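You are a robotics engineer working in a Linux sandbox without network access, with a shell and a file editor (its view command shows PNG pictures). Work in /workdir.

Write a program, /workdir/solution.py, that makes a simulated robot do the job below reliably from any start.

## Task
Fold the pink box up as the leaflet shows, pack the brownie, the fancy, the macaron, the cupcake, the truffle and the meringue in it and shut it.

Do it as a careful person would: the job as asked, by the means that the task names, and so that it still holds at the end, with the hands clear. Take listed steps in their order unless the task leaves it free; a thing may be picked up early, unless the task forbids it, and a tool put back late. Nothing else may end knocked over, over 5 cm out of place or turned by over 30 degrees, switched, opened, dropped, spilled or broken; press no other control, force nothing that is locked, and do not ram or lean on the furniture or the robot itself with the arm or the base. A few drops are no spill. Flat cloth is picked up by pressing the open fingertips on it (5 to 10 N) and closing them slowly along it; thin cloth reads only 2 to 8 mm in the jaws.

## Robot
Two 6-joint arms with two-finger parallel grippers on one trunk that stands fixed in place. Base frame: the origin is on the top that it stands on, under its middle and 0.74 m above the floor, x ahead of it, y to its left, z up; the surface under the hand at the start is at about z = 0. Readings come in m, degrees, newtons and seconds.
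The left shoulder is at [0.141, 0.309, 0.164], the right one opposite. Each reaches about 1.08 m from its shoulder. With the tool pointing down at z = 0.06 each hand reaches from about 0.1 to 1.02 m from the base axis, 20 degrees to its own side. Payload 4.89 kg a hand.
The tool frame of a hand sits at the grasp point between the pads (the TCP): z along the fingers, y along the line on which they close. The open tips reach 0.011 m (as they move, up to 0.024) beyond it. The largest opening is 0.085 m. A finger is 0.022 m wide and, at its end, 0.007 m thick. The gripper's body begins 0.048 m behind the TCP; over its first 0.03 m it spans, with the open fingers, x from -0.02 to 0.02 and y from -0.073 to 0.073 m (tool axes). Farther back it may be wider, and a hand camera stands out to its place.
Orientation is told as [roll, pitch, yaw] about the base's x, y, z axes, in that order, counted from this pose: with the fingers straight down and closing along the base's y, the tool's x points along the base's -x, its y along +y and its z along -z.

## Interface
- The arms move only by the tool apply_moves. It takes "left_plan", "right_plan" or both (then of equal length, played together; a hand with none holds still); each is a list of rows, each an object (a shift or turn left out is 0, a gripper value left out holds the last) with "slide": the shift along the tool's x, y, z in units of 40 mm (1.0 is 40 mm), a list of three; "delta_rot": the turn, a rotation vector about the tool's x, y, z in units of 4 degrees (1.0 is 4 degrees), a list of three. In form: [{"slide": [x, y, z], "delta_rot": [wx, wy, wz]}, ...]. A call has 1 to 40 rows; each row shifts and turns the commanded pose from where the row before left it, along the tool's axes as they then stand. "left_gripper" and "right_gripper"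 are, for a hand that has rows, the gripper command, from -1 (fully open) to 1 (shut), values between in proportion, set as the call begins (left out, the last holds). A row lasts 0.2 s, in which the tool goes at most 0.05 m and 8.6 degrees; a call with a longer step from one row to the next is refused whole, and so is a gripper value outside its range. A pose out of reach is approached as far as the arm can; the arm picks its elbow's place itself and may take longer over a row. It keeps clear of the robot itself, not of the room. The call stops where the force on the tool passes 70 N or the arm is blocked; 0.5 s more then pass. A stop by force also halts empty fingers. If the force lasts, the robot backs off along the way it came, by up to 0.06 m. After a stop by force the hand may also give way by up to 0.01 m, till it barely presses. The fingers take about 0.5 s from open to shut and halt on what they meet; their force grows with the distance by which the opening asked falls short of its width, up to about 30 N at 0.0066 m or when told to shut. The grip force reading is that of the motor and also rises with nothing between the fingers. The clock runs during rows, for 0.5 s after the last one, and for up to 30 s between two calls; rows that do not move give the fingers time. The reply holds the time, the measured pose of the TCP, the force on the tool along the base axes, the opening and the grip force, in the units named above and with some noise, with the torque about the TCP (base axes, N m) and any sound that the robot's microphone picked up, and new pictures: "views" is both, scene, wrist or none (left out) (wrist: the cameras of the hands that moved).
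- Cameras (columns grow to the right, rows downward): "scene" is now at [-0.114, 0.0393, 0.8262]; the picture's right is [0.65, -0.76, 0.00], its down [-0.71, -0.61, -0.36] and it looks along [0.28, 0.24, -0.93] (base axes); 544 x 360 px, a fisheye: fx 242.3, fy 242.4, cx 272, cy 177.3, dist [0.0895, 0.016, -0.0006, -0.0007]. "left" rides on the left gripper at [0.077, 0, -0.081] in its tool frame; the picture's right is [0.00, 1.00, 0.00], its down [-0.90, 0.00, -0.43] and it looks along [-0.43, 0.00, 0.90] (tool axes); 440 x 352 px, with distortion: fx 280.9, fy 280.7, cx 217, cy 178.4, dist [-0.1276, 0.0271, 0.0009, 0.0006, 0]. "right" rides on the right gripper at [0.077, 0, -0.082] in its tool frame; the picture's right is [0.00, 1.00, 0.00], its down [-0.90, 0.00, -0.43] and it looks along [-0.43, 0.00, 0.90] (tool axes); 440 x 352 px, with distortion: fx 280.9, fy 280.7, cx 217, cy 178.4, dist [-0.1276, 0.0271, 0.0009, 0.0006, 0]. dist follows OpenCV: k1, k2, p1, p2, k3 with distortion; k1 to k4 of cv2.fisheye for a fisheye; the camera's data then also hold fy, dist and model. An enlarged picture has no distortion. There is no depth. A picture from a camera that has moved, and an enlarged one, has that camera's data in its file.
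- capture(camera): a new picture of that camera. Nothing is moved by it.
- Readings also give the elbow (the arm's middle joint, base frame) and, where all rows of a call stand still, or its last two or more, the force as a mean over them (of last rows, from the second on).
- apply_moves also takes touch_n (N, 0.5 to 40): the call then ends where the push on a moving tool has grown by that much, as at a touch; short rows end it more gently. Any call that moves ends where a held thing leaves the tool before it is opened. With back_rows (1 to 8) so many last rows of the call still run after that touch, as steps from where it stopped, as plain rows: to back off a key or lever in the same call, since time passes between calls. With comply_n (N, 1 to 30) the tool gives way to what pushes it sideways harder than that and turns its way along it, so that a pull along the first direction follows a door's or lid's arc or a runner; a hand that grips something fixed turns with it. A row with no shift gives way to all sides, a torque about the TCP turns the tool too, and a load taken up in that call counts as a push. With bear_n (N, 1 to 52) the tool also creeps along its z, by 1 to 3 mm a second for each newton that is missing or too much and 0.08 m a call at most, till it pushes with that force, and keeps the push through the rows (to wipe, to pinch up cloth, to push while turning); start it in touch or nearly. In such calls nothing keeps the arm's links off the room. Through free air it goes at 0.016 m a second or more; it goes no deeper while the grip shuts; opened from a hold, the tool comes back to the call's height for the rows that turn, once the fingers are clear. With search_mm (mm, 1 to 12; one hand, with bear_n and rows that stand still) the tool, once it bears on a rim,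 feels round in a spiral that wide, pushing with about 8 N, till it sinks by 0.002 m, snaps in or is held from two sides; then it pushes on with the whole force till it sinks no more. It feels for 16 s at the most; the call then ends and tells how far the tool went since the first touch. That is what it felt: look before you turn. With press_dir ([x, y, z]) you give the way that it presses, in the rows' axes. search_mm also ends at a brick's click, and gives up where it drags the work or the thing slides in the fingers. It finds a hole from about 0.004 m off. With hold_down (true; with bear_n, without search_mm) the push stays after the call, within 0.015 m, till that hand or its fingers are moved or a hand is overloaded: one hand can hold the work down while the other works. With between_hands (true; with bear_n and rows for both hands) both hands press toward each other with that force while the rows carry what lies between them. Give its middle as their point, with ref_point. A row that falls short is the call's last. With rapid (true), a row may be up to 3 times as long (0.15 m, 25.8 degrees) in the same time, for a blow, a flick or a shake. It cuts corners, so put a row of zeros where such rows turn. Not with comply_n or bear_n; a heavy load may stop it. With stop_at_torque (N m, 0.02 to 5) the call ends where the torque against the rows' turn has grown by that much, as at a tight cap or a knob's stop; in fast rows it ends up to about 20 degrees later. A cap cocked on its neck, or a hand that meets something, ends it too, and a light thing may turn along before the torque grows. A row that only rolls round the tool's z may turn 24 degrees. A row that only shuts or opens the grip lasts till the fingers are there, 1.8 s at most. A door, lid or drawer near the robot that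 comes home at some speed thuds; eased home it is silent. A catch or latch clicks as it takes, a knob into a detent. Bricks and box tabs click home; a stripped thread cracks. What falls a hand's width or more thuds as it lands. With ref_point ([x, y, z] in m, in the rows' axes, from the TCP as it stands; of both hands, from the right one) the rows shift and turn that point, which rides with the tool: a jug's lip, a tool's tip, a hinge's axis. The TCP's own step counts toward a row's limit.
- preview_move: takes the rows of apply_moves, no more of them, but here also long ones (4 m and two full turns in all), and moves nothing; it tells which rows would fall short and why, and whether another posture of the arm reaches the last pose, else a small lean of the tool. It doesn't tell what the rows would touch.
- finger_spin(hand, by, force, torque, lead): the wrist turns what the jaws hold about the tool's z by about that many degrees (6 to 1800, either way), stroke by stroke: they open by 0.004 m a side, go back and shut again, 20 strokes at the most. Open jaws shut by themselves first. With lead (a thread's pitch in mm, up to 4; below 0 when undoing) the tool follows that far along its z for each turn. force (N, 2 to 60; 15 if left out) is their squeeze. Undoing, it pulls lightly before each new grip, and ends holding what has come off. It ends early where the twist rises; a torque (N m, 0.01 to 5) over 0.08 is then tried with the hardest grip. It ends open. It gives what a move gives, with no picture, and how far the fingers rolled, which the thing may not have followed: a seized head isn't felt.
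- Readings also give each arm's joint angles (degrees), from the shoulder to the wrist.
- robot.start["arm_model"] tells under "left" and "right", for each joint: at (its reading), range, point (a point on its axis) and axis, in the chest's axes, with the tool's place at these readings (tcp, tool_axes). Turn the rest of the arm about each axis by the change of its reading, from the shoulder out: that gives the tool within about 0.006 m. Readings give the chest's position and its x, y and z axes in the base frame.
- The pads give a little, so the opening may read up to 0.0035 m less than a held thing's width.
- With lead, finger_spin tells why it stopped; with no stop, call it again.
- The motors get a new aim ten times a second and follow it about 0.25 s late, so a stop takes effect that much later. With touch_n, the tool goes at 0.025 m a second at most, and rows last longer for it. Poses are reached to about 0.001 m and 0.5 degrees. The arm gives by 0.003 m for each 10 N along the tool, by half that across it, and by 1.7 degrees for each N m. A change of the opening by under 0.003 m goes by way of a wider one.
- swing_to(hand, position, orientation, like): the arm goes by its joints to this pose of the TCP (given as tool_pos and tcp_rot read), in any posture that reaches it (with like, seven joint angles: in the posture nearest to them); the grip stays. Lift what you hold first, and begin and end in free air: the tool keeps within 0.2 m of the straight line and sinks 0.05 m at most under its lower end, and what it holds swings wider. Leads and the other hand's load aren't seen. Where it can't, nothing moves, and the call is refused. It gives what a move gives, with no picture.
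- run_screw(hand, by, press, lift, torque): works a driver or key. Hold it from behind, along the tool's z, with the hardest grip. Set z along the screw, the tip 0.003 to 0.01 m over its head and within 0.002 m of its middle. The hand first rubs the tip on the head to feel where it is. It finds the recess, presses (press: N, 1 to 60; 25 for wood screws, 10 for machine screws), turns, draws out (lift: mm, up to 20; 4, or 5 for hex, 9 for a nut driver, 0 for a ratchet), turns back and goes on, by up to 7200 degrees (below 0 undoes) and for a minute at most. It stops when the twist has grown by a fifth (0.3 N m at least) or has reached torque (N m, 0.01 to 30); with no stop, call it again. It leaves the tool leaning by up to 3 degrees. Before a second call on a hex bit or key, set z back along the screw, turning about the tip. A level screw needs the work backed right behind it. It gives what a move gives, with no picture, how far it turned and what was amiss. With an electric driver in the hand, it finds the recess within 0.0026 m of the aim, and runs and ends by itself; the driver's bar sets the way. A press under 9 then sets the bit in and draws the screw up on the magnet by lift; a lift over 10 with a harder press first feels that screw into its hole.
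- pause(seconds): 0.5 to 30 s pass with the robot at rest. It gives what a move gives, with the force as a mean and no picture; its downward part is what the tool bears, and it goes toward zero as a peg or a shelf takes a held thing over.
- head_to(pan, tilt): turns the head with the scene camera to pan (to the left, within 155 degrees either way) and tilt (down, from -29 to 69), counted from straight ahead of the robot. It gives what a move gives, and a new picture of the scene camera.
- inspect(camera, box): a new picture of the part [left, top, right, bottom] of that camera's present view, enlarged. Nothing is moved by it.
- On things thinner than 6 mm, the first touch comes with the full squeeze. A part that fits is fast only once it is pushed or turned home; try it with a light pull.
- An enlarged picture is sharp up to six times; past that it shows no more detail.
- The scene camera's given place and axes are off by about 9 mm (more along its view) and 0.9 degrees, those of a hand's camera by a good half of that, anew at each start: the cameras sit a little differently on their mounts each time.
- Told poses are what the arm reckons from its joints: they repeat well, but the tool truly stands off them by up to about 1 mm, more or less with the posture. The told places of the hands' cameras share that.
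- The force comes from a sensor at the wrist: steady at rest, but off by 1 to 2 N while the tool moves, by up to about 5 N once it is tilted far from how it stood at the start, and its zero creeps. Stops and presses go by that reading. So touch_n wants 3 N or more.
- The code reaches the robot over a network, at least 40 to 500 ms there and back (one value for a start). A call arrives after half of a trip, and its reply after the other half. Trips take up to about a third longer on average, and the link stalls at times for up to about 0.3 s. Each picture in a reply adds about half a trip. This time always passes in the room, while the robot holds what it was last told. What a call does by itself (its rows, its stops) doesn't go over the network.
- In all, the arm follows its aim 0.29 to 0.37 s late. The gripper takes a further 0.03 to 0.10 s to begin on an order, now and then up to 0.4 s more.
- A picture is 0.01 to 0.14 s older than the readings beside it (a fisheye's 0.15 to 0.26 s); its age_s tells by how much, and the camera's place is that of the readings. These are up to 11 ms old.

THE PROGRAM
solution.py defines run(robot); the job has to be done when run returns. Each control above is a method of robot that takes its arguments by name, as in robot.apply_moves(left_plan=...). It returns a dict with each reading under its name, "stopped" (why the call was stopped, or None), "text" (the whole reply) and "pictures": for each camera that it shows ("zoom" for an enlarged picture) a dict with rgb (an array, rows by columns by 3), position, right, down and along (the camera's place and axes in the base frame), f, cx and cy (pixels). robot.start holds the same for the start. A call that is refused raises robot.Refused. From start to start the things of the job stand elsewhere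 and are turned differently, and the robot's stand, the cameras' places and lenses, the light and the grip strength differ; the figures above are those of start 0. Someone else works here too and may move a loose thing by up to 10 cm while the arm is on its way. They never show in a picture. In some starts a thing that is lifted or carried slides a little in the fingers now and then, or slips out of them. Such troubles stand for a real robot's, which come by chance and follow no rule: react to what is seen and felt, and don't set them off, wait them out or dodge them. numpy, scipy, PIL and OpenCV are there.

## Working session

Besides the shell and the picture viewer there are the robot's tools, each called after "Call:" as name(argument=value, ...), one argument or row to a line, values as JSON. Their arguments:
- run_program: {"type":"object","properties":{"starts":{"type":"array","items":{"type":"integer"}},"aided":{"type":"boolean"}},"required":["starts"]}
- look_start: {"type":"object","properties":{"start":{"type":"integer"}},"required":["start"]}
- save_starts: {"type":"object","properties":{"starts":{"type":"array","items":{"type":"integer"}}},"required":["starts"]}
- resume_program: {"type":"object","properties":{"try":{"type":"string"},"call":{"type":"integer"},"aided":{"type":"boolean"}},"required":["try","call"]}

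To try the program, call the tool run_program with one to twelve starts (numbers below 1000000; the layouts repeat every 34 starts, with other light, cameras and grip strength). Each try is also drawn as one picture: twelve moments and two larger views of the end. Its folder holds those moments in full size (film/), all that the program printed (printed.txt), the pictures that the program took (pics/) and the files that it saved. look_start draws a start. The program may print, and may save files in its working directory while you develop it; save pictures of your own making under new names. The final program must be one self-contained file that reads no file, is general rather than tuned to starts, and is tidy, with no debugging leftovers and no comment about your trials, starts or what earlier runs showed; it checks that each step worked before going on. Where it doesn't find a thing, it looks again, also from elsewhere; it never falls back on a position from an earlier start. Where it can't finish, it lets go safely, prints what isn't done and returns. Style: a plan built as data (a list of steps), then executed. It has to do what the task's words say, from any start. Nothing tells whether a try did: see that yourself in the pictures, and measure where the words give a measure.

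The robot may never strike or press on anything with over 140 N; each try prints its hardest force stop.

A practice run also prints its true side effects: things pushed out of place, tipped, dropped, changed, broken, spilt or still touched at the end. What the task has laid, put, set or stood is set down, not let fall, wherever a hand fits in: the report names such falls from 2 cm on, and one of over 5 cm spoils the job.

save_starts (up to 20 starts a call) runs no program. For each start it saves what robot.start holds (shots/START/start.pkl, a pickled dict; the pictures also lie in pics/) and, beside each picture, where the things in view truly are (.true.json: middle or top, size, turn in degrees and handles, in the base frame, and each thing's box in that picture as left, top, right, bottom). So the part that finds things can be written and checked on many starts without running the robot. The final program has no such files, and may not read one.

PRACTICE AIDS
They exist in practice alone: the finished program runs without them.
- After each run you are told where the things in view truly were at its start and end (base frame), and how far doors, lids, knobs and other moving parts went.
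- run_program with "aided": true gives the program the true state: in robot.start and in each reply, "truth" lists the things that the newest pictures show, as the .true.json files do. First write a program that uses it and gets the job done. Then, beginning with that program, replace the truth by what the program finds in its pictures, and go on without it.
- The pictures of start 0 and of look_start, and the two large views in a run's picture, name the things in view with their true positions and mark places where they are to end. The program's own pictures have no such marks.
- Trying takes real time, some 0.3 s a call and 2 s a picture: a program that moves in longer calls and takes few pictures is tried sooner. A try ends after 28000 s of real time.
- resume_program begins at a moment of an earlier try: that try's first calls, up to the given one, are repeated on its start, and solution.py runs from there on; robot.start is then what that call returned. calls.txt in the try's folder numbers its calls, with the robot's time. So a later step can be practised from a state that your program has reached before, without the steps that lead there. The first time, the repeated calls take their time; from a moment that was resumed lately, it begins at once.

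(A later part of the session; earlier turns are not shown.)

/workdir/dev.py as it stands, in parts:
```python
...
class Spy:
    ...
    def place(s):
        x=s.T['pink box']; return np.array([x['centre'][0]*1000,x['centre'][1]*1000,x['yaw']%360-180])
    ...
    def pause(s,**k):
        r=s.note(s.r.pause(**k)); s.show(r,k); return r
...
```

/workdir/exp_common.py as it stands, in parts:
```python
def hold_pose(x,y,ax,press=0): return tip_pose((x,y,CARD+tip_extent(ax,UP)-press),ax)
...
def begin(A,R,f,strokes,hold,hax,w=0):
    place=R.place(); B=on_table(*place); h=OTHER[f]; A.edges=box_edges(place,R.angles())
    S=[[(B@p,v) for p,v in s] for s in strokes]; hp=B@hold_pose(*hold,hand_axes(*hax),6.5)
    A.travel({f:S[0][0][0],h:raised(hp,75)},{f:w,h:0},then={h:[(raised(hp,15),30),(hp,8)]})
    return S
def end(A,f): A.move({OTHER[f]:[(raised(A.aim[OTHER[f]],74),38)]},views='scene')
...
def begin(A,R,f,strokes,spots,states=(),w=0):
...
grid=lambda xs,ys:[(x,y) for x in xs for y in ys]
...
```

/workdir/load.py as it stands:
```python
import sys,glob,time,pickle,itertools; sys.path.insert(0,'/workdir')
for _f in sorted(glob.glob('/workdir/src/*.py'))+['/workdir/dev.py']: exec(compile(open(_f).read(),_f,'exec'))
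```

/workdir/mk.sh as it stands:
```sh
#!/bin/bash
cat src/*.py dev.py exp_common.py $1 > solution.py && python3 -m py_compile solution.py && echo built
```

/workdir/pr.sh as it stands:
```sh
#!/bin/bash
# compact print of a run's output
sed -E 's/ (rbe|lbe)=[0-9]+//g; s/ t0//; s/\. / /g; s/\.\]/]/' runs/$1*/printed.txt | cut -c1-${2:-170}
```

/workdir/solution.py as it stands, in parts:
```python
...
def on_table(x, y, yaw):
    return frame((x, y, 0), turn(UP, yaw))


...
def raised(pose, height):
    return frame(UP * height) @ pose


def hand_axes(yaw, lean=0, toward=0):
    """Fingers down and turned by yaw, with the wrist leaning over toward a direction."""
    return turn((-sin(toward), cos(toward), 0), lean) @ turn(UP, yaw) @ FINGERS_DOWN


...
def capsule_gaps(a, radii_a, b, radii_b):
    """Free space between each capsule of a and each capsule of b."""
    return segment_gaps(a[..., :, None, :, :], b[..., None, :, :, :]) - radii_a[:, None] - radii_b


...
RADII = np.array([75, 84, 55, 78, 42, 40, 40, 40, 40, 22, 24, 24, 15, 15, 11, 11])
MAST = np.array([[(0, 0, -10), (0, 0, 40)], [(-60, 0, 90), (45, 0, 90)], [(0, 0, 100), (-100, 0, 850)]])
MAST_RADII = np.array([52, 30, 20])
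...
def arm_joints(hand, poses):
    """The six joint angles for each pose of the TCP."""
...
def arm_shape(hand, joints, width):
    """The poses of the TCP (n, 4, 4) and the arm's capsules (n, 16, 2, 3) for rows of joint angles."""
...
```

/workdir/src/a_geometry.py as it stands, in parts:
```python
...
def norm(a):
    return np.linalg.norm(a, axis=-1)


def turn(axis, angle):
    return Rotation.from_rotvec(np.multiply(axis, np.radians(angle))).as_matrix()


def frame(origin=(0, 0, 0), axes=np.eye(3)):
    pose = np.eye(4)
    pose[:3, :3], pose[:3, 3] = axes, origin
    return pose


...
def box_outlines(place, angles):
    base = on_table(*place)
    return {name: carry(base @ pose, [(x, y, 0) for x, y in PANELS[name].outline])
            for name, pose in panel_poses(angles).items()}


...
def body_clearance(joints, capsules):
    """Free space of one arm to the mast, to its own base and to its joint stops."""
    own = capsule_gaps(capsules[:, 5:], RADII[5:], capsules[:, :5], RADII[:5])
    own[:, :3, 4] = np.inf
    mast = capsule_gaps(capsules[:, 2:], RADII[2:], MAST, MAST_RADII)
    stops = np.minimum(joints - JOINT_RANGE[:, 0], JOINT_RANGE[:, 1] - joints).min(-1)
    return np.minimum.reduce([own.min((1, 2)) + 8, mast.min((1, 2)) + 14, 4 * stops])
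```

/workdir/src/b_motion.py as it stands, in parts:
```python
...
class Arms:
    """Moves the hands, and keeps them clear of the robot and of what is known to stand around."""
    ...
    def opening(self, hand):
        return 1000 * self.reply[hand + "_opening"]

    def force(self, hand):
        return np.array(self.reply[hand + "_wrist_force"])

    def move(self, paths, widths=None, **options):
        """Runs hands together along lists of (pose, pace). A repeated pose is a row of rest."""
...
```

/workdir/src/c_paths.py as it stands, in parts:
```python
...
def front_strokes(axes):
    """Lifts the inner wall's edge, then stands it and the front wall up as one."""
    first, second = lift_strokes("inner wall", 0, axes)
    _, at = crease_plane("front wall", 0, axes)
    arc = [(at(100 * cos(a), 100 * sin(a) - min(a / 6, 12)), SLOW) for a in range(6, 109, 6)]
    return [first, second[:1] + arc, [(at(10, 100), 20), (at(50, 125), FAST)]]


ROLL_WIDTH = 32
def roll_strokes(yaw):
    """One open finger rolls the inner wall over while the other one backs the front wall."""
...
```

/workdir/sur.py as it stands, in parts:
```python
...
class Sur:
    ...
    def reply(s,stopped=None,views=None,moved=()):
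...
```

Call:
run_program(
  starts=[3,0],
  aided=true,
)

```text
start 3: the program ran to its end; ended at 201 s after 63 calls; force stops 0; side effects: none; picture: runs/037_start3/film.png
truly, at the start (base frame, m): pink box middle [0.152, -0.25, 0.001], turned 178.0 degrees; brownie middle [0.348, 0.095, 0.011], turned -62.0 degrees; pink box inside top [0.152, -0.251, 0.002], turned 178.0 degrees; fancy middle [0.019, 0.157, 0.012], turned -146.0 degrees; macaron middle [0.381, 0.004, 0.012], turned 34.0 degrees; cupcake middle [0.42, 0.401, 0.018], turned -161.0 degrees; meringue middle [0.462, 0.159, 0.016], turned -152.0 degrees; leaflet middle [0.443, -0.281, 0.133], turned -104.0 degrees; plug middle [0.25, 0.34, 0.014], turned -168.0 degrees; pink box left front ear middle [0.283, -0.149, 0.001], turned to -0.0 degrees (shut 90.0, open 0.0); pink box left side middle [0.279, -0.255, 0.001], turned to 0.0 degrees (shut 90.0, open 0.0)
truly, at the end (base frame, m): pink box middle [0.108, -0.202, 0.001], turned 155.0 degrees; pink box inside top [0.108, -0.203, 0.002], turned 155.0 degrees; fancy middle [0.019, 0.157, 0.012], turned -146.0 degrees; truffle middle [0.148, 0.302, 0.013], turned -97.0 degrees; pink box front wall middle [0.153, -0.106, 0.001], turned to 0.0 degrees (shut 90.0, open 0.0); pink box right front ear middle [0.076, -0.102, 0.026], turned to 90.5 degrees (shut 90.0, open 0.0); pink box wall top middle [0.165, -0.08, 0.001], turned to -0.0 degrees (shut 90.0, open 0.0); pink box left front ear middle [0.206, -0.162, 0.027], turned to 89.9 degrees (shut 90.0, open 0.0); pink box inner wall middle [0.176, -0.055, 0.001], turned to -0.0 degrees (shut 90.0, open 0.0); pink box right back ear middle [0.007, -0.246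, 0.026], turned to 79.1 degrees (shut 90.0, open 0.0); pink box right side middle [0.017, -0.16, 0.027], turned to 91.0 degrees (shut 90.0, open 0.0); pink box left side middle [0.2, -0.244, 0.027], turned to 90.1 degrees (shut 90.0, open 0.0); pink box back wall middle [0.064, -0.298, 0.001], turned to -0.0 degrees (shut 90.0, open 0.0); pink box left back ear middle [0.14, -0.308, 0.027], turned to 77.7 degrees (shut 90.0, open 0.0); pink box lid middle [0.021, -0.39, 0.001], turned to 0.0 degrees (shut 90.0, open 0.0); pink box right lid wing middle [-0.088, -0.344, 0.001], turned to 0.1 degrees (shut 90.0, open 0.0)
truly, parts that move: pink box left front ear turns from 90 (shut) to 0 (open) degrees: -0 at the start, -75.8 to 154.7 on the way, 89.9 at the end; pink box left side turns from 90 (shut) to 0 (open) degrees: 0 at the start, 0 to 162.7 on the way, 90.1 at the end; pink box front wall turns from 90 (shut) to 0 (open) degrees: 0 at the start, 0 to 0.4 on the way, 0 at the end; pink box wall top turns from 90 (shut) to 0 (open) degrees: -0 at the start, -0 to -0 on the way, -0 at the end; pink box inner wall turns from 90 (shut) to 0 (open) degrees: -0 at the start, -0 to -0 on the way, -0 at the end; pink box left back ear turns from 90 (shut) to 0 (open) degrees: -0 at the start, -0 to 78 on the way, 77.7 at the end; pink box back wall turns from 90 (shut) to 0 (open) degrees: -0 at the start, -0.4 to 0.2 on the way, -0 at the end; pink box right front ear turns from 90 (shut) to 0 (open) degrees: 0 at the start, -77.5 to 156 on the way, 90.5 at the end
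0,-1,-1] R o0 F[0,0,0] B[ 89. -205. 8.] t0 ls=90 rfe=91
118 L o20 F[-1,0,-1] R2 o0 F[0,0,0] B[ 89. -205. 8.] t0 rs=88 ls=90 rfe=91
122 L16 o50 F[-1,-1,-1] R16 o0 F[0,0,-1] B[ 89. -205. 8.] t0 ls=90 rs=88 rfe=91
130 L34 o2 F[-1,-1,0] R o0 F[0,0,0] B[ 94. -202. 5.] t0 ls=90 rs=88 rfe=91
132 L7 o2 F[0,-1,0] R o0 F[0,0,0] B[ 94. -200. 5.] t0 ls=90 rs=88 rfe=91
134 L3 o20 F[0,0,-2] R o0 F[0,0,0] B[ 94. -200. 5.] t0 lbe=78 ls=90 lfe=90 rbe=-43 rs=88 rfe=91
drag left 19 [ 194.6 -191.2   54.2]
137 L13 o46 F[0,-1,1] R o0 F[0,0,0] B[ 94. -200. 5.] t0 ls=90 lfe=90 lbe=78 rfe=91 rs=88
141 L13 o2 F[-1,-1,-1] R o0 F[0,0,0] B[ 112. -222. -28.] t0 ls=90 lfe=90 lbe=78 rfe=91 rs=88
142 L4 o46 F[0,-1,-2] R o0 F[0,0,0] B[ 112. -222. -28.] t0 ls=90 lbe=78 rs=88
145 L9 o50 F[-1,-1,0] R9 o0 F[0,0,0] B[ 112. -222. -28.] t0 rbe=-43 rs=88 lbe=78 ls=90
153 L34 o2 F[-1,-2,2] R o0 F[0,0,0] B[ 105. -214. -23.] t0 rbe=143 rs=92 lbe=78 ls=90
156 L8 o2 F[0,0,0] R o0 F[0,0,0] B[ 106. -212. -24.] t0 rbe=85 rs=91 lbe=78 ls=90
157 L3 o20 F[0,-1,-1] R o0 F[0,0,0] B[ 106. -212. -24.] t0 rbe=79 rs=91 rfe=90 ls=90
drag left 19 [ 198.3 -253.1   54.2]
161 L14 o46 F[0,0,0] R o0 F[0,0,-1] B[ 106. -212. -24.] t0 ls=90 rfe=90 rbe=79 rs=91
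164 L9 o2 F[0,-1,-1] R o0 F[0,0,0] B[ 111. -195. -25.] t0 ls=90 rfe=90 rbe=79 rs=91
166 L4 o46 F[1,-2,-1] R o0 F[0,0,0] B[ 111. -195. -25.] t0 ls=90 lbe=78 rbe=79 rs=91
hold ((-20, -50), (0, 30, 150)) 22 67
172 L26 o0 F[0,-1,-1] R26 o0 F[0,0,0] B[ 111. -195. -25.] t0 rbe=79 rs=91 lbe=78 ls=90
178 L24 o0 F[0,0,0] R o0 F[0,0,0] B[ 108. -202. -25.] t0 rbe=79 rs=91 lbe=78 ls=90
183 L21 o0 F[0,-1,0] R o0 F[0,0,0] B[ 108. -202. -25.] t0 rbe=79 rs=91 lbe=78 ls=90
187 L19 o32 F[0,-1,0] R o0 F[1,0,0] B[ 108. -202. -25.] t0 rbe=79 rs=91 lbe=78 ls=90
190 L13 o32 F[0,0,0] R o0 F[0,0,0] B[ 108. -202. -25.] t0 rbe=79 rs=91 lbe=78 ls=90
191 L1 o32 F[2,-1,0] R o0 F[0,0,0] B[ 108. -202. -25.] t0 rbe=79 rs=91 lbe=78 ls=90
193 L2 o32 F[1,-1,-1] R o0 F[0,0,0] B[ 108. -202. -25.] t0 rbe=79 rs=91 lbe=78 ls=90
194 L2 o32 F[0,0,-1] R o0 F[0,0,0] B[ 108. -202. -25.] t0 rbe=79 rs=91 lbe=78 ls=90
195 L2 o32 F[0,-1,-1] R o0 F[1,0,0] B[ 108. -202. -25.] t0 rbe=79 rs=91 lbe=78 ls=90
196 L3 o32 F[-1,0,0] R o0 F[1,0,0] B[ 108. -202. -25.] t0 rbe=79 rs=91 lbe=78 ls=90
197 L o32 F[0,-1,0] R2 o0 F[0,0,0] B[ 108. -202. -25.] t0 rs=91 ls=90 lbe=78
199 L3 o14 F[0,0,0] R o0 F[0,0,0] B[ 108. -202. -25.] t0 rs=91 ls=90 lbe=78
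200 L3 o0 F[0,-1,0] R o0 F[0,0,0] B[ 108. -202. -25.] t0 rfe=90 rs=91 ls=90 lbe=78

start 0: the program crashed; ended at 17 s after 5 calls; force stops 0; side effects: none; picture: runs/037_start0/film.png
truly, at the start (base frame, m): pink box middle [0.028, -0.153, 0.001], turned 171.0 degrees; brownie middle [0.132, 0.234, 0.011], turned 96.0 degrees; pink box inside top [0.028, -0.154, 0.002], turned 171.0 degrees; fancy middle [0.0, 0.118, 0.012], turned 76.0 degrees; macaron middle [-0.007, 0.282, 0.012], turned 158.0 degrees; cupcake middle [0.516, 0.293, 0.018], turned 25.0 degrees; truffle middle [0.435, 0.336, 0.013], turned -91.0 degrees; meringue middle [0.117, 0.109, 0.016], turned 134.0 degrees; leaflet middle [0.391, -0.153, 0.133], turned -83.0 degrees; pink box left front ear middle [0.169, -0.067, 0.001], turned to -0.0 degrees (shut 90.0, open 0.0)
truly, at the end (base frame, m): pink box middle [0.077, -0.19, 0.001], turned 179.0 degrees; brownie middle [0.132, 0.234, 0.011], turned 96.0 degrees; pink box inside top [0.077, -0.191, 0.002], turned 179.0 degrees; fancy middle [0.0, 0.118, 0.012], turned 76.0 degrees; macaron middle [-0.007, 0.282, 0.012], turned 158.0 degrees; cupcake middle [0.516, 0.293, 0.018], turned 25.0 degrees; truffle middle [0.435, 0.336, 0.013], turned -91.0 degrees; meringue middle [0.117, 0.109, 0.016], turned 134.0 degrees; leaflet middle [0.391, -0.153, 0.133], turned -83.0 degrees; pink box left front ear middle [0.207, -0.087, 0.001], turned to 0.0 degrees (shut 90.0, open 0.0); pink box inner wall middle [0.081, -0.028, 0.001], turned to -0.0 degrees (shut 90.0, open 0.0); pink box wall top middle [0.081, -0.056, 0.001], turned to -0.0 degrees (shut 90.0, open 0.0); pink box front wall middle [0.08, -0.084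, 0.001], turned to 0.0 degrees (shut 90.0, open 0.0); pink box left side middle [0.204, -0.193, 0.001], turned to -0.0 degrees (shut 90.0, open 0.0); plug middle [0.2, 0.39, 0.014], turned -168.0 degrees; pink box right side middle [-0.05, -0.187, 0.001], turned to 0.0 degrees (shut 90.0, open 0.0)
truly, parts that move: pink box left front ear turns from 90 (shut) to 0 (open) degrees: -0 at the start, -0 to -0 on the way, 0 at the end; pink box left side turns from 90 (shut) to 0 (open) degrees: -0 at the start, -0 to -0 on the way, -0 at the end; pink box front wall turns from 90 (shut) to 0 (open) degrees: 0 at the start, 0 to 0 on the way, 0 at the end; pink box inner wall turns from 90 (shut) to 0 (open) degrees: -0 at the start, -0 to -0 on the way, -0 at the end; pink box left back ear turns from 90 (shut) to 0 (open) degrees: -0 at the start, -0 to -0 on the way, -0 at the end; pink box back wall turns from 90 (shut) to 0 (open) degrees: -0 at the start, -0 to -0 on the way, -0 at the end; pink box right side turns from 90 (shut) to 0 (open) degrees: -0 at the start, -0 to -0 on the way, 0 at the end; pink box wall top turns from 90 (shut) to 0 (open) degrees: -0 at the start, -0 to -0 on the way, -0 at the end
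drag right 19 [171.  -68.3  21.8]
drag right 20 [205.1 -84.2  21.8]
hold ((-70, 0), (45, 30, 180)) 35 45
  !! ["right hand out of reach, approached as far as the arm can: row 15 (row 15: the arm would meet the robot's body; short by 0.01 m and 2.0 degrees)"]
17 L27 o0 F[0,0,0] R27 o0 F[0,1,-1] B[ 77. -190. -1.] t0
Traceback (most recent call last):
  File "solution.py", line 555, in run
    op(A,R,'left',fold_strokes('left side',0,H(0),168),[(-70,0),(-50,0)],sw('left side'),4)
    ~~^^^^^^^^^^^^^^^^^^^^^^^^^^^^^^^^^^^^^^^^^^^^^^^^^^^^^^^^^^^^^^^^^^^^^^^^^^^^^^^^^^^^^
  File "solution.py", line 518, in op
    S=begin(A,R,f,strokes,hold,hax); A.move({f:S[0]}); A.move({f:S[1]}); R.pause(seconds=t); A.move({f:S[2]})
  File "solution.py", line 546, in begin
    A.travel({f:S[0][0][0],h:raised(hp,74)},{f:w,h:0},then={h:[(raised(hp,17),30),(hp,9)]})
    ~~~~~~~~^^^^^^^^^^^^^^^^^^^^^^^^^^^^^^^^^^^^^^^^^^^^^^^^^^^^^^^^^^^^^^^^^^^^^^^^^^^^^^^
  File "solution.py", line 382, in travel
    return self.move(paths, widths, **options)
           ~~~~~~~~~^^^^^^^^^^^^^^^^^^^^^^^^^^
  File "solution.py", line 300, in move
    raise Trouble(f"a move was cut short: {self.reply['stopped'] or 'out of reach'}")
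<run_path>.Trouble: a move was cut short: out of reach
```

```bash
cd /workdir; ./pr.sh 037_start3 | head -42; tail -22 runs/037_start3/calls.txt | cut -c1-120; grep -o 'pink box \(front wall\|inner wall\|wall top\)[^;]*' runs/037_start3/*.txt | head
```

```text
drag right 19 [ 283.6 -148.5   21.8]
drag right 20 [214.3 -98.4  21.8]
hold ((-70, 0), (45, 30, 180)) 32 92
17 L20 o0 F[0,0,0] R20 o0 F[0,-4,27] B[ 82 -198 1]
22 L24 o0 F[0,-1,0] R o0 F[-3,-2,26] B[ 81 -198 1] ls=15
27 L18 o0 F[14,3,16] R o0 F[-4,-2,26] B[ 81 -198 1] ls=154 lfe=-32
31 L o0 F[7,-1,6] R o0 F[-4,-3,26] B[ 81 -198 1] ls=163 lfe=-76
33 L5 o0 F[0,-1,0] R o0 F[-4,-2,26] B[ 81 -198 1] ls=93 lfe=-40
34 L o0 F[0,-1,0] R2 o0 F[-1,0,0] B[ 81 -198 1] ls=93 lfe=-40
drag left 19 [ 182  -196.2   54.2]
38 L13 o46 F[0,-1,0] R o0 F[0,0,0] B[ 81 -198 1] ls=93 lfe=-40
40 L9 o2 F[-1,-1,0] R o0 F[0,0,0] B[ 97 -184 7] ls=90 lfe=-40
42 L4 o46 F[0,-1,0] R o0 F[0,0,0] B[ 97 -184 7] ls=90 lfe=-40
hold ((60, 10), (180, 15, 300)) 30 23
46 L16 o0 F[-2,3,18] R16 o0 F[0,0,0] B[ 97 -184 7] ls=90 lfe=-40
52 L o0 F[5,1,15] R24 o0 F[0,0,1] B[ 100 -185 7] ls=90 rs=14 lfe=-40
56 L o0 F[6,1,15] R18 o0 F[-16,-3,17] B[ 101 -185 6] rs=157 ls=90 rfe=-45 lfe=-40 rbe=-45
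61 L o0 F[6,1,15] R o0 F[-7,0,7] B[ 101 -185 6] rs=163 ls=90 rfe=-78 rbe=-79 lfe=-40
63 L o0 F[6,1,16] R5 o0 F[0,0,-1] B[ 101 -185 6] ls=90 rs=94 rfe=-41 lfe=-40 rbe=-43
64 L2 o0 F[0,0,-1] R o0 F[0,0,0] B[ 100 -185 6] ls=90 lfe=-40
drag left 19 [ 200.4 -174.4   54.2]
68 L16 o46 F[0,-1,-1] R o0 F[0,0,0] B[ 100 -185 6] ls=90 lfe=-40
71 L9 o2 F[1,-1,0] R o0 F[0,0,-1] B[ 85 -203 7] ls=90 lfe=-40
73 L4 o46 F[0,-1,-1] R o0 F[1,0,0] B[ 85 -203 7] ls=90 rfe=-41 lfe=-40 rbe=-43
hold ((60, 0), (180, 15, 30)) 34 35
78 L18 o0 F[-4,4,17] R18 o50 F[0,0,0] B[ 85 -203 7] ls=90 rfe=-41 lfe=-40 rbe=-43
80 L o0 F[-4,3,17] R2 o50 F[0,0,0] B[ 85 -203 7] ls=90 rfe=-41 lfe=-40 rbe=-43
89 L o0 F[-2,2,17] R40 o2 F[1,-2,-1] B[ 85 -203 6] ls=90 rfe=156 lfe=-40 rbe=-43
91 L o0 F[-3,2,16] R7 o2 F[1,-1,0] B[ 85 -203 6] ls=90 rfe=156 lfe=-40 rbe=-43
93 L o0 F[-3,1,16] R8 o2 F[3,1,2] B[ 85 -203 6] ls=90 rfe=93 lfe=-40 rbe=-43
95 L o0 F[-3,0,16] R3 o20 F[0,0,0] B[ 85 -203 6] ls=90 rfe=91 lfe=-40 rs=88 rbe=-43
96 L2 o0 F[1,-1,-1] R o20 F[0,0,-1] B[ 85 -202 6] rfe=91 ls=90 rs=88 lfe=-40 rbe=-43
hold ((-30, -50), (0, 30, 150)) 17 46
  !! ["right hand out of reach, approached as far as the arm can: row 12 (row 12: the arm would meet the robot's body; short by 0.007 m and 0.0 degrees)"]
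100 L13 o50 F[0,-1,0] R13 o0 F[0,0,1] B[ 85 -202 6] lfe=-40 rs=88 rbe=-43 rfe=91 ls=90
101 L2 o50 F[0,-1,0] R o0 F[0,0,1] B[ 85 -202 6] lfe=-40 rs=88 rbe=-43 rfe=91 ls=90
110 L40 o2 F[0,0,0] R o0 F[0,0,0] B[ 88 -204 8] lfe=155 ls=90 rs=88 rbe=-43 rfe=91
113 L7 o2 F[0,0,0] R o0 F[0,0,0] B[ 88 -204 8] lfe=155 ls=90 rs=88 rbe=-43 rfe=91
115 L8 o2 F[0,-1,-1] R o0 F[0,0,0] B[ 89 -205 8] lfe=92 rs=88 rbe=-43 ls=90 rfe=91
117 L3 o20 F[0,-1,-1] R o0 F[0,0,0] B[ 89 -205 8] ls=90 rfe=91
118 L o20 F[-1,0,-1] R2 o0 F[0,0,0] B[ 89 -205 8] rs=88 ls=90 rfe=91
122 L16 o50 F[-1,-1,-1] R16 o0 F[0,0,-1] B[ 89 -205 8] ls=90 rs=88 rfe=91
42 140.8 s apply_moves
43 142.5 s apply_moves
44 145.2 s apply_moves
45 153.2 s apply_moves
46 155.6 s apply_moves
47 157.1 s apply_moves
48 160.9 s apply_moves
49 163.8 s apply_moves
50 165.8 s apply_moves
51 172.0 s apply_moves
52 177.6 s apply_moves
53 182.6 s apply_moves
54 187.1 s apply_moves
55 190.5 s apply_moves
56 191.4 s apply_moves
57 192.6 s apply_moves
58 193.7 s apply_moves
59 194.9 s apply_moves
60 196.2 s apply_moves
61 197.4 s apply_moves
62 199.0 s apply_moves
63 200.5 s apply_moves
```

```bash
cd /workdir; ./pr.sh 037_start3 | sed -n 56,62p; ls runs/037_start3 runs/037_start3/film; head -c 600 runs/037_start3/calls.txt; cat tmp/fake.py
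```

```text
164 L9 o2 F[0,-1,-1] R o0 F[0,0,0] B[ 111 -195 -25] ls=90 rfe=90 rs=91
166 L4 o46 F[1,-2,-1] R o0 F[0,0,0] B[ 111 -195 -25] ls=90 rs=91
hold ((-20, -50), (0, 30, 150)) 22 67
172 L26 o0 F[0,-1,-1] R26 o0 F[0,0,0] B[ 111 -195 -25] rs=91 ls=90
178 L24 o0 F[0,0,0] R o0 F[0,0,0] B[ 108 -202 -25] rs=91 ls=90
183 L21 o0 F[0,-1,0] R o0 F[0,0,0] B[ 108 -202 -25] rs=91 ls=90
187 L19 o32 F[0,-1,0] R o0 F[1,0,0] B[ 108 -202 -25] rs=91 ls=90
runs/037_start3:
calls.txt
film
film.png
pics
printed.txt
solution.py

runs/037_start3/film:
00_0s.png
01_17s.png
02_34s.png
03_52s.png
04_71s.png
05_89s.png
06_96s.png
07_118s.png
08_141s.png
09_157s.png
10_187s.png
11_201s.png
1 3.7 s apply_moves
2 7.1 s apply_moves
3 9.1 s apply_moves
4 11.6 s apply_moves
5 16.6 s apply_moves
6 22.2 s apply_moves
7 26.6 s apply_moves
8 31.2 s pause
9 32.9 s apply_moves
10 34.1 s apply_moves
11 37.5 s apply_moves
12 40.5 s apply_moves
13 42.2 s apply_moves
14 46.5 s apply_moves
15 52.1 s apply_moves
16 56.4 s apply_moves
17 61.0 s pause
18 62.8 s apply_moves
19 63.9 s apply_moves
20 68.0 s apply_moves
21 71.0 s apply_moves
22 72.9 s apply_moves
23 78.3 s apply_moves
24 79.5 s apply_moves
25 88.7 s apply_moves
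26 90.8 s apply_moves
27 93.2 s apply_moves
28 94.7 s apply_moves
29 95.9 """kinematic-only robot to dry-run plans"""
import sys; sys.path.insert(0,'/workdir')
from load import *
exec(open('/workdir/exp_common.py').read())
class Fake:
    class Refused(Exception): pass
    def __init__(s,place,angles={}):
        s.P={'left':frame((400,500,320),FINGERS_DOWN),'right':frame((470,40,290),FINGERS_DOWN)}; s.t=0; s.pl=np.array(place,float); s.an=dict(angles); s.start=s.rep(); s.gap=999
    def rep(s):
        r={'text':'','stopped':None,'time_s':s.t}
        for h,p in s.P.items(): r.update({h+'_tool_pos':p[:3,3]/1000,h+'_tcp_rot':Rotation.from_matrix(p[:3,:3]@FINGERS_DOWN).as_euler('xyz',degrees=True),h+'_opening':0,h+'_wrist_force':[0,0,0]})
        return r
    def apply_moves(s,**k):
        n=len(k.get('left_plan') or k['right_plan']); s.t+=n*.2+.75
        for i in range(n):
            for h in HANDS:
                if h+'_plan' in k: r=k[h+'_plan'][i]; s.P[h]=s.P[h]@frame(np.multiply(r['slide'],40),turn(r['delta_rot'],4))
            s.gap=min(s.gap,capsule_gaps(*[v for h in HANDS for v in (arm_shape(h,arm_joints(h,s.P[h]),10)[1],RADII)]).min())
        return s.rep()
    def pause(s,seconds): s.t+=seconds; return s.rep()
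    def place(s): return s.pl
    def angles(s): return s.an
```

View /workdir/runs/037_start3/film.png

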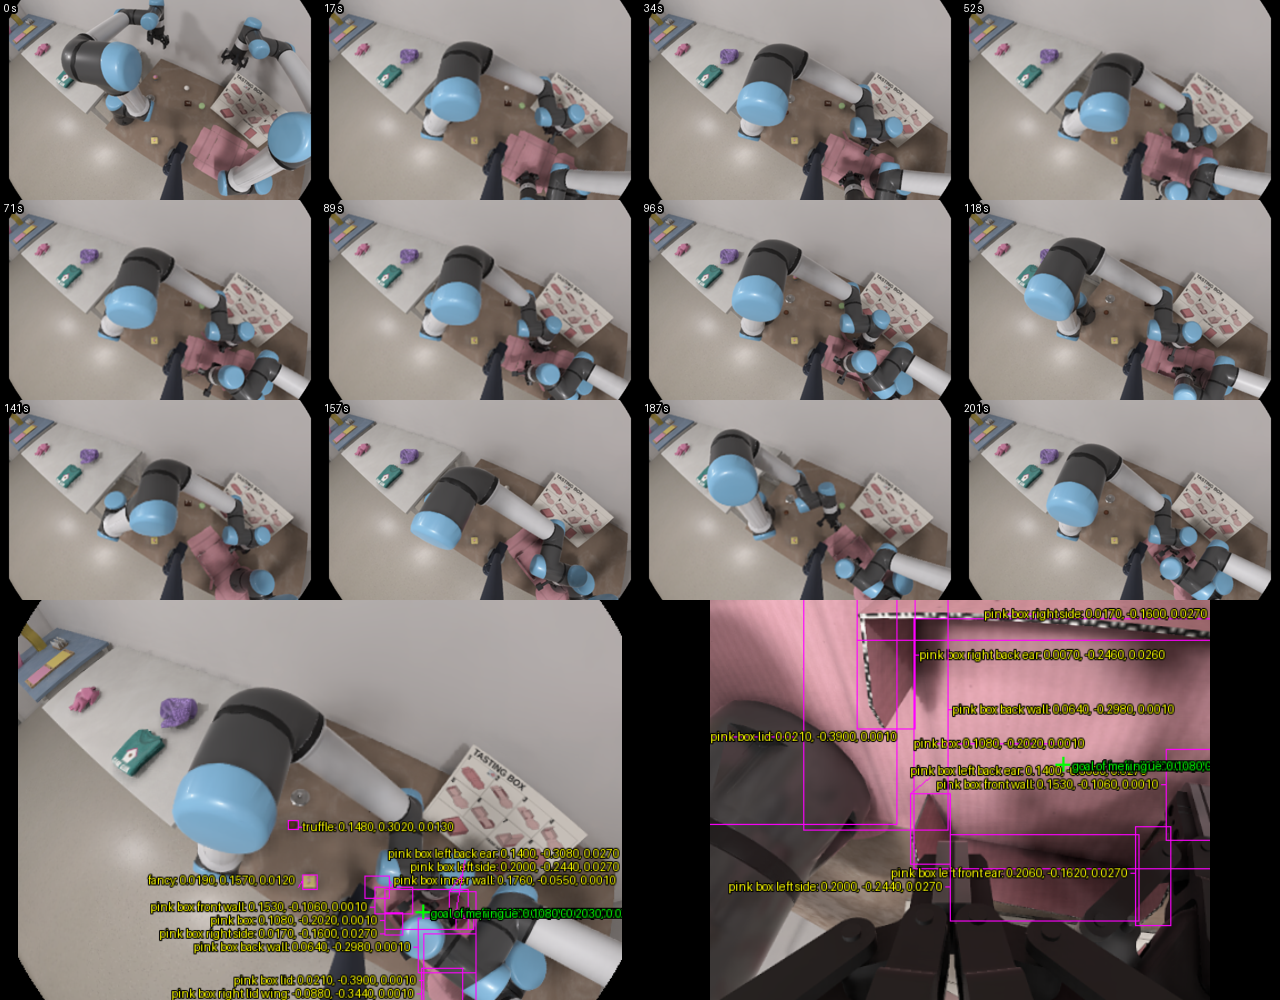

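```bash
cd /workdir && cat load.py; cat > tmp/t1.py <<'E'
import sys; sys.path.insert(0,'/workdir')
from load import *
exec(open('/workdir/exp_common.py').read())
np.set_printoptions(precision=0,suppress=True,linewidth=200)
def rep(h,P):
    J=arm_joints(h,P[None]); C=arm_shape(h,J,0)[1]
    own=capsule_gaps(C[:,5:],RADII[5:],C[:,:5],RADII[:5])[0]; own[:3,4]=999
    mast=capsule_gaps(C[:,2:],RADII[2:],MAST,MAST_RADII)[0]
    i=np.unravel_index(own.argmin(),own.shape); k=np.unravel_index(mast.argmin(),mast.shape)
    print(J[0],'own',i[0]+5,i[1],round(own.min()),'mast',k[0]+2,k[1],round(mast.min()), C[0,k[0]+2].ravel())
for pl,xy,o,up in [((85,-202,6),(-30,-50),(0,30,150),7),((85,-202,6),(-30,-50),(0,30,150),0),((111,-195,-25),(-20,-50),(0,30,150),7),((82,-198,1),(-70,0),(45,30,180),-9),((77,-190,-1),(-70,0),(45,30,180),-9),((77,-190,-1),(-70,0),(45,30,180),65)]:
    rep('right',raised(on_table(*pl)@hold_pose(*xy,hand_axes(*o)),up))
E
python3 tmp/t1.py; ls tmp; grep -l preview e*.py tmp/*.py runs/*/solution.py
```

```text
import sys,glob,time,pickle,itertools; sys.path.insert(0,'/workdir')
for _f in sorted(glob.glob('/workdir/src/*.py'))+['/workdir/dev.py']: exec(compile(open(_f).read(),_f,'exec'))
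[ 87. -19. 159. 129. 118.  83.] own 6 1 23 mast 12 0 125 [  35. -223.   56.   17. -187.   80.]
[ 87. -17. 160. 131. 118.  83.] own 6 1 18 mast 12 0 124 [  35. -223.   49.   17. -187.   73.]
[ 76. -10. 150. 120. 112. 105.] own 8 4 73 mast 6 2 55 [ -29. -223.  285.   -2. -114.  242.]
[101.  -4. 157. 147. 119.  57.] own 6 1 36 mast 12 0 111 [ -29. -184.   38.  -64. -164.   58.]
[102.  -2. 154. 145. 119.  60.] own 6 1 53 mast 12 0 100 [ -33. -173.   38.  -68. -151.   58.]
[102. -18. 148. 123. 119.  60.] own 8 4 67 mast 12 1 112 [ -33. -173.  112.  -68. -151.  132.]
a.txt
b.txt
c1.py
c2.py
chk.py
edge.py
fake.py
fitp.py
g.py
m.png
map_fw.pkl
map_lbe.pkl
map_lf.pkl
map_lfe.pkl
map_llw.pkl
map_ls.pkl
map_rbe.pkl
map_rfe.pkl
map_rlw.pkl
map_rs.pkl
maps.py
o1.py
o2.py
o3.py
o4.py
one.py
pr.py
s1.py
s2.py
s3.py
s4.py
sa.py
sa0.pkl
sa1.pkl
sc.py
sc0.log
sc0.pkl
sc1.log
sc1.pkl
t1.py
e1.py
e6.py
runs/008_start3/solution.py
runs/017_start3/solution.py
runs/018_start3/solution.py
runs/030_start3/solution.py
```

```bash
cd /workdir
sed -i 's/own.min((1, 2)) + 8/own.min((1, 2)) - 3/' src/a_geometry.py
cat > e4.py <<'E'
def run(robot):
    R=Spy(robot); R.capture(camera='scene'); A=Arms(R); A.leaflet=(349,-258,-14); H=hand_axes
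    for k,v in {'left side':90,'right side':90,'left front ear':90,'right front ear':90,'left back ear':78,'right back ear':78}.items(): R.T.setdefault('pink box '+k,{'now':v})
    f='left'; st=roll_strokes(0); S=begin(A,R,f,front_strokes(H(270))+[st[0],st[1][:2]],grid((-20,0,20),(-50,-20))); B=on_table(*R.place())
    A.move({f:S[0]},views='scene'); A.move({f:S[1]}); A.move({f:S[2]+S[3][:2]},{f:ROLL_WIDTH},views='both'); A.move({f:S[3][2:6]})
    for s in S[3][6:]+[(B@p,v) for p,v in st[1]]:
        A.move({f:[s]})
        if norm(A.force(f))>15: return
    end(A,f); A.move({f:[(A.aim[f],9)]*3},{f:14}); A.move({f:[(A.aim[f],9)]*3},{f:0},views='both')
E
./mk.sh e4.py
```

```text
built
```

Call:
resume_program(
  try="runs/037_start3",
  call=50,
  aided=true,
)

```text
start 3: the program ran to its end; ended at 193 s after 9 calls; force stops 0; side effects: cake box is still touched; cake box inner is still touched; picture: runs/038_start3/film.png
truly, at the start (base frame, m): pink box middle [0.152, -0.25, 0.001], turned 178.0 degrees; brownie middle [0.348, 0.095, 0.011], turned -62.0 degrees; pink box inside top [0.152, -0.251, 0.002], turned 178.0 degrees; fancy middle [0.019, 0.157, 0.012], turned -146.0 degrees; macaron middle [0.381, 0.004, 0.012], turned 34.0 degrees; cupcake middle [0.42, 0.401, 0.018], turned -161.0 degrees; meringue middle [0.462, 0.159, 0.016], turned -152.0 degrees; leaflet middle [0.443, -0.281, 0.133], turned -104.0 degrees; plug middle [0.25, 0.34, 0.014], turned -168.0 degrees; pink box left front ear middle [0.283, -0.149, 0.001], turned to -0.0 degrees (shut 90.0, open 0.0); pink box left side middle [0.279, -0.255, 0.001], turned to 0.0 degrees (shut 90.0, open 0.0)
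truly, at the end (base frame, m): pink box middle [0.111, -0.195, 0.001], turned 155.0 degrees; pink box inside top [0.11, -0.197, 0.002], turned 155.0 degrees; fancy middle [0.019, 0.157, 0.012], turned -146.0 degrees; truffle middle [0.148, 0.302, 0.013], turned -97.0 degrees; pink box wall top middle [0.144, -0.125, 0.055], turned to 32.4 degrees (shut 90.0, open 0.0); pink box inner wall middle [0.134, -0.147, 0.067], turned to 33.0 degrees (shut 90.0, open 0.0); pink box front wall middle [0.145, -0.124, 0.027], turned to 90.5 degrees (shut 90.0, open 0.0); pink box right back ear middle [0.009, -0.239, 0.026], turned to 79.2 degrees (shut 90.0, open 0.0); pink box back wall middle [0.066, -0.291, 0.001], turned to 0.3 degrees (shut 90.0, open 0.0); pink box right side middle [0.02, -0.153, 0.027], turned to 90.9 degrees (shut 90.0, open 0.0); pink box left front ear middle [0.209, -0.156, 0.027], turned to 90.1 degrees (shut 90.0, open 0.0); pink box left back ear middle [0.142, -0.302, 0.027], turned to 77.7 degrees (shut 90.0, open 0.0); pink box left side middle [0.202, -0.239, 0.027], turned to 90.0 degrees (shut 90.0, open 0.0); pink box lid middle [0.022, -0.383, 0.001], turned to -0.3 degrees (shut 90.0, open 0.0); pink box right lid wing middle [-0.086, -0.336, 0.001], turned to 0.1 degrees (shut 90.0, open 0.0); pink box left lid wing middle [0.127, -0.437, 0.001], turned to 0.1 degrees (shut 90.0, open 0.0)
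truly, parts that move: pink box left front ear turns from 90 (shut) to 0 (open) degrees: -0 at the start, -75.8 to 154.7 on the way, 90.1 at the end; pink box left side turns from 90 (shut) to 0 (open) degrees: 0 at the start, 0 to 162.7 on the way, 90 at the end; pink box front wall turns from 90 (shut) to 0 (open) degrees: 0 at the start, 0 to 90.5 on the way, 90.5 at the end; pink box wall top turns from 90 (shut) to 0 (open) degrees: -0 at the start, -0 to 32.4 on the way, 32.4 at the end; pink box inner wall turns from 90 (shut) to 0 (open) degrees: -0 at the start, -0 to 34.8 on the way, 33 at the end; pink box left back ear turns from 90 (shut) to 0 (open) degrees: -0 at the start, -77.3 to 141.5 on the way, 77.7 at the end; pink box back wall turns from 90 (shut) to 0 (open) degrees: -0 at the start, -0.4 to 0.3 on the way, 0.3 at the end; pink box right front ear turns from 90 (shut) to 0 (open) degrees: 0 at the start, -77.5 to 156 on the way, 90.5 at the end
hold ((-20, -50), (0, 30, 150)) 22 67
172 L26 o0 F[0,-1,-1] R26 o0 F[2,-7,24] B[ 111. -195. -25.] t0 rbe=79 rs=91 lbe=78 ls=90
178 L24 o0 F[0,-1,0] R o0 F[-3,-7,25] B[ 111. -196. -25.] t0 iw=10 rs=91 ls=90
183 L21 o0 F[1,2,0] R o0 F[-2,-6,24] B[ 111. -196. -25.] t0 iw=28 wt=16 fw=90 rs=91 ls=90
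187 L19 o32 F[0,-1,0] R o0 F[-2,-5,24] B[ 111. -196. -25.] t0 iw=12 rs=91 wt=3 lbe=78 fw=44 ls=90
190 L11 o32 F[0,0,-1] R o0 F[-2,-5,24] B[ 111. -196. -25.] t0 iw=22 wt=11 fw=90 rs=91 lbe=78 ls=90
191 L1 o32 F[2,-1,3] R o0 F[-1,-4,24] B[ 111. -196. -25.] t0 iw=30 wt=18 fw=90 rs=91 lbe=78 ls=90
192 L1 o33 F[0,-1,4] R o0 F[-1,-4,24] B[ 111. -195. -25.] t0 wt=27 iw=35 fw=90 rs=91 lbe=78 ls=90
193 L1 o34 F[1,5,15] R o0 F[-1,-5,24] B[ 111. -195. -25.] t0 wt=32 iw=33 fw=90 rs=91 lbe=78 ls=90
```

```bash
cd /workdir; python3 -c "
from PIL import Image
im=Image.open('runs/038_start3/film.png'); print(im.size); im.crop((0,600,1280,1000)).save('tmp/m.png')"; tail -4 runs/038_start3/calls.txt
```

```text
(1280, 1000)
56 190.3 s apply_moves
57 191.2 s apply_moves
58 192.2 s apply_moves
59 193.2 s apply_moves
```

View /workdir/tmp/m.png

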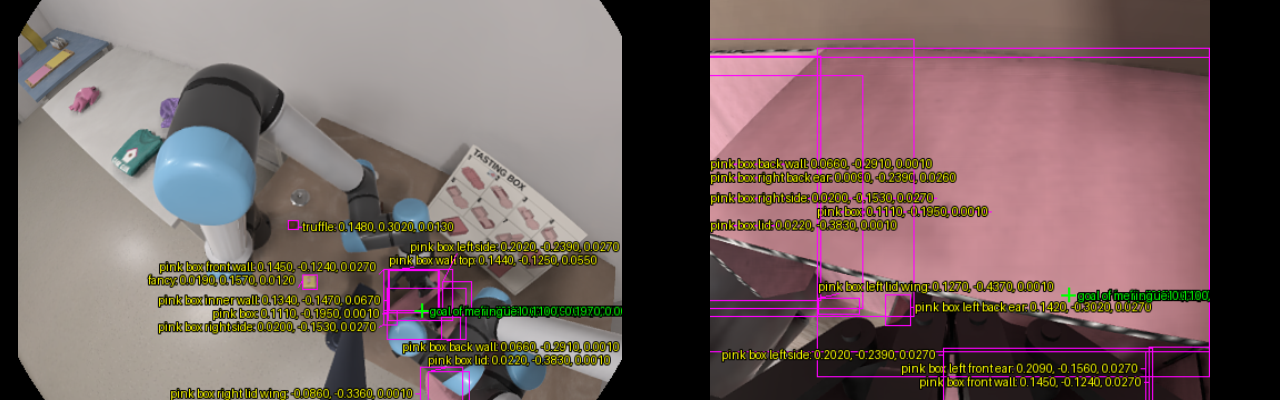

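```bash
cd /workdir && cat > tmp/t1.py <<'E'
import sys; sys.path.insert(0,'/workdir')
from load import *
exec(open('/workdir/exp_common.py').read())
pl=(111,-195,-25)
P=on_table(*pl)@hold_pose(-20,-50,hand_axes(0,30,150))
C=arm_shape('right',arm_joints('right',P[None]),0)[1]
o=box_outlines(pl,{'front wall':90,'wall top':32,'inner wall':33})['inner wall']; E=np.stack([o,np.roll(o,-1,0)],1)
print(capsule_gaps(C[0,8:],RADII[8:],E,0).min(1))
P=on_table(*pl)@roll_strokes(0)[0][-2][0]
C=arm_shape('left',arm_joints('left',P[None]),32)[1]
print(capsule_gaps(C[0,8:],RADII[8:],E,0).min(1))
E
python3 tmp/t1.py
cat > e4.py <<'E'
def run(robot):
    R=Spy(robot); R.capture(camera='scene'); A=Arms(R); A.leaflet=(349,-258,-14); H=hand_axes
    for k,v in {'left side':90,'right side':90,'left front ear':90,'right front ear':90,'left back ear':78,'right back ear':78}.items(): R.T.setdefault('pink box '+k,{'now':v})
    f='left'; st=roll_strokes(0); S=begin(A,R,f,front_strokes(H(270))+[st[0],st[1][:2]],grid((-20,0,20),(-50,-20))); B=on_table(*R.place())
    A.move({f:S[0]}); A.move({f:S[1]}); A.move({f:S[2]+S[3][:2]},{f:ROLL_WIDTH}); A.move({f:S[3][2:7]},views='both')
    A.move({'right':[(raised(A.aim['right'],20),20),(B@frame((-20,-40,90))@np.linalg.inv(B)@A.aim['right'],30)]})
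    for s in S[3][7:]+[(B@p,v) for p,v in st[1]]:
        A.move({f:[s]})
        if norm(A.force(f))>15: return
    A.move({f:[(A.aim[f],9)]*3},{f:14}); A.move({f:[(A.aim[f],9)]*3},{f:0},views='both')
E
./mk.sh e4.py
```

```text
[29.  17.4 46.4 48.  -3.6 76.1 57.5 68.9]
[95.7 68.5 91.7 96.5 44.5 38.8  3.  13.3]
built
```

Call:
resume_program(
  try="runs/037_start3",
  call=50,
  aided=true,
)

```text
start 3: the program ran to its end; ended at 203 s after 15 calls; force stops 0; side effects: cake box front is still touched; cake box inner is still touched; picture: runs/039_start3/film.png
truly, at the start (base frame, m): pink box middle [0.152, -0.25, 0.001], turned 178.0 degrees; brownie middle [0.348, 0.095, 0.011], turned -62.0 degrees; pink box inside top [0.152, -0.251, 0.002], turned 178.0 degrees; fancy middle [0.019, 0.157, 0.012], turned -146.0 degrees; macaron middle [0.381, 0.004, 0.012], turned 34.0 degrees; cupcake middle [0.42, 0.401, 0.018], turned -161.0 degrees; meringue middle [0.462, 0.159, 0.016], turned -152.0 degrees; leaflet middle [0.443, -0.281, 0.133], turned -104.0 degrees; plug middle [0.25, 0.34, 0.014], turned -168.0 degrees; pink box left front ear middle [0.283, -0.149, 0.001], turned to -0.0 degrees (shut 90.0, open 0.0); pink box left side middle [0.279, -0.255, 0.001], turned to 0.0 degrees (shut 90.0, open 0.0)
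truly, at the end (base frame, m): pink box middle [0.109, -0.202, 0.001], turned 155.0 degrees; pink box inside top [0.108, -0.203, 0.002], turned 155.0 degrees; fancy middle [0.019, 0.157, 0.012], turned -146.0 degrees; truffle middle [0.148, 0.302, 0.013], turned -97.0 degrees; pink box inner wall middle [0.138, -0.138, 0.029], turned to 82.3 degrees (shut 90.0, open 0.0); pink box front wall middle [0.142, -0.129, 0.027], turned to 89.2 degrees (shut 90.0, open 0.0); pink box wall top middle [0.141, -0.131, 0.053], turned to 86.2 degrees (shut 90.0, open 0.0); pink box right back ear middle [0.007, -0.245, 0.026], turned to 79.0 degrees (shut 90.0, open 0.0); pink box back wall middle [0.064, -0.297, 0.001], turned to 0.1 degrees (shut 90.0, open 0.0); pink box right side middle [0.017, -0.159, 0.027], turned to 90.9 degrees (shut 90.0, open 0.0); pink box left side middle [0.2, -0.244, 0.027], turned to 90.1 degrees (shut 90.0, open 0.0); pink box left back ear middle [0.14, -0.308, 0.027], turned to 77.5 degrees (shut 90.0, open 0.0); pink box lid middle [0.021, -0.39, 0.001], turned to -0.1 degrees (shut 90.0, open 0.0); pink box right lid wing middle [-0.088, -0.344, 0.001], turned to 0.1 degrees (shut 90.0, open 0.0); pink box left lid wing middle [0.126, -0.443, 0.001], turned to 0.1 degrees (shut 90.0, open 0.0); pink box lid flap middle [-0.02, -0.479, 0.001], turned to 0.0 degrees (shut 90.0, open 0.0)
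truly, parts that move: pink box left front ear turns from 90 (shut) to 0 (open) degrees: -0 at the start, -0 to 90.2 on the way, 90.2 at the end; pink box left side turns from 90 (shut) to 0 (open) degrees: 0 at the start, 0 to 90.1 on the way, 90.1 at the end; pink box left back ear turns from 90 (shut) to 0 (open) degrees: 77.7 at the start, 77.5 to 77.7 on the way, 77.5 at the end; pink box back wall turns from 90 (shut) to 0 (open) degrees: -0.1 at the start, -0.1 to 0.3 on the way, 0.1 at the end; pink box front wall turns from 90 (shut) to 0 (open) degrees: 0.2 at the start, 0.2 to 90.5 on the way, 89.2 at the end; pink box wall top turns from 90 (shut) to 0 (open) degrees: -0 at the start, -0 to 101.7 on the way, 86.2 at the end; pink box right front ear turns from 90 (shut) to 0 (open) degrees: 90.5 at the start, 89.6 to 90.5 on the way, 89.6 at the end; pink box right back ear turns from 90 (shut) to 0 (open) degrees: 79.2 at the start, 79 to 79.2 on the way, 79 at the end
hold ((-20, -50), (0, 30, 150)) 22 67
172 L26 o0 F[0,-2,-1] R26 o0 F[0,-6,24] B[ 111. -195. -25.] t0 rbe=79 rs=91 lbe=78 rfe=90 ls=90 lfe=90
178 L24 o0 F[1,-1,-1] R o0 F[-2,-7,25] B[ 111. -196. -25.] t0 iw=10 rbe=79 rs=91 lbe=78 rfe=90 ls=90 lfe=90
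183 L21 o0 F[1,1,0] R o0 F[-2,-6,24] B[ 111. -196. -25.] t0 iw=28 wt=16 rbe=79 fw=90 rs=91 rfe=90 lfe=90 lbe=78 ls=90
187 L19 o32 F[0,0,-1] R o0 F[-2,-5,24] B[ 111. -196. -25.] t0 rbe=79 iw=11 rs=91 wt=3 lbe=78 fw=44 rfe=90 ls=90 lfe=90
190 L12 o32 F[-1,0,2] R o0 F[-1,-4,24] B[ 111. -196. -25.] t0 iw=30 wt=19 rbe=79 fw=90 rs=91 rfe=90 lbe=78 ls=90
192 L o32 F[0,0,2] R4 o0 F[0,0,-1] B[ 111. -196. -25.] t0 iw=30 wt=19 fw=90 rbe=79 rfe=90 rs=91 ls=90 lbe=78
193 L1 o33 F[0,-1,4] R o0 F[1,0,0] B[ 111. -196. -25.] t0 wt=27 iw=35 fw=90 rbe=79 rfe=90 rs=91 ls=90 lbe=78
194 L1 o33 F[1,-1,4] R o0 F[1,1,0] B[ 111. -196. -25.] t0 wt=40 iw=37 fw=90 rfe=90 rbe=79 rs=91 ls=90 lbe=78
195 L2 o32 F[1,-2,2] R o0 F[1,0,0] B[ 111. -195. -25.] t0 wt=60 iw=37 fw=90 rfe=90 rbe=79 rs=91 ls=90 lbe=78
196 L2 o32 F[0,0,2] R o0 F[0,0,0] B[ 111. -195. -25.] t0 wt=83 iw=35 fw=90 rfe=90 rbe=79 rs=91 ls=90 lbe=78
198 L2 o32 F[0,-2,2] R o0 F[1,0,-1] B[ 111. -195. -25.] t0 wt=101 iw=35 fw=90 rfe=90 rbe=79 rs=91 ls=90 lbe=78
199 L3 o32 F[0,-1,2] R o0 F[1,0,0] B[ 112. -193. -25.] t0 iw=43 fw=90 wt=102 rfe=90 rbe=79 rs=91 ls=90 lbe=78
201 L3 o18 F[0,-1,0] R o0 F[0,0,0] B[ 109. -200. -25.] t0 iw=65 fw=89 wt=99 rfe=90 rbe=79 rs=91 ls=90 lbe=78
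202 L3 o15 F[-1,0,2] R o0 F[0,0,0] B[ 109. -202. -25.] t0 iw=82 fw=89 wt=86 rfe=90 rbe=79 rs=91 ls=90 lbe=78
```

```bash
cd /workdir; tail -3 runs/039_start3/calls.txt
cat > e4.py <<'E'
def run(robot):
    R=Spy(robot); R.capture(camera='scene'); A=Arms(R); A.leaflet=(349,-258,-14); H=hand_axes
    f='left'; B=on_table(*R.place()); print(np.linalg.inv(B)@A.aim[f])
    R.pause(seconds=3)
    P=A.aim[f]; tip=P[:3,3]+P[:3,2]*24
    def lean(a): 
        Rm=turn(B[:3,0],-a); return frame(tip-Rm@tip,Rm)@P
    for a in (5,10,0):
        A.move({f:[(lean(a),5)]*3},{f:0},views='both'); print(A.opening(f),A.reply['left_grasp_force'])
    A.move({f:[(P,5)]*3},{f:16},views='both')
E
./mk.sh e4.py
```

```text
63 198.8 s apply_moves
64 200.6 s apply_moves
65 202.5 s apply_moves
built
```

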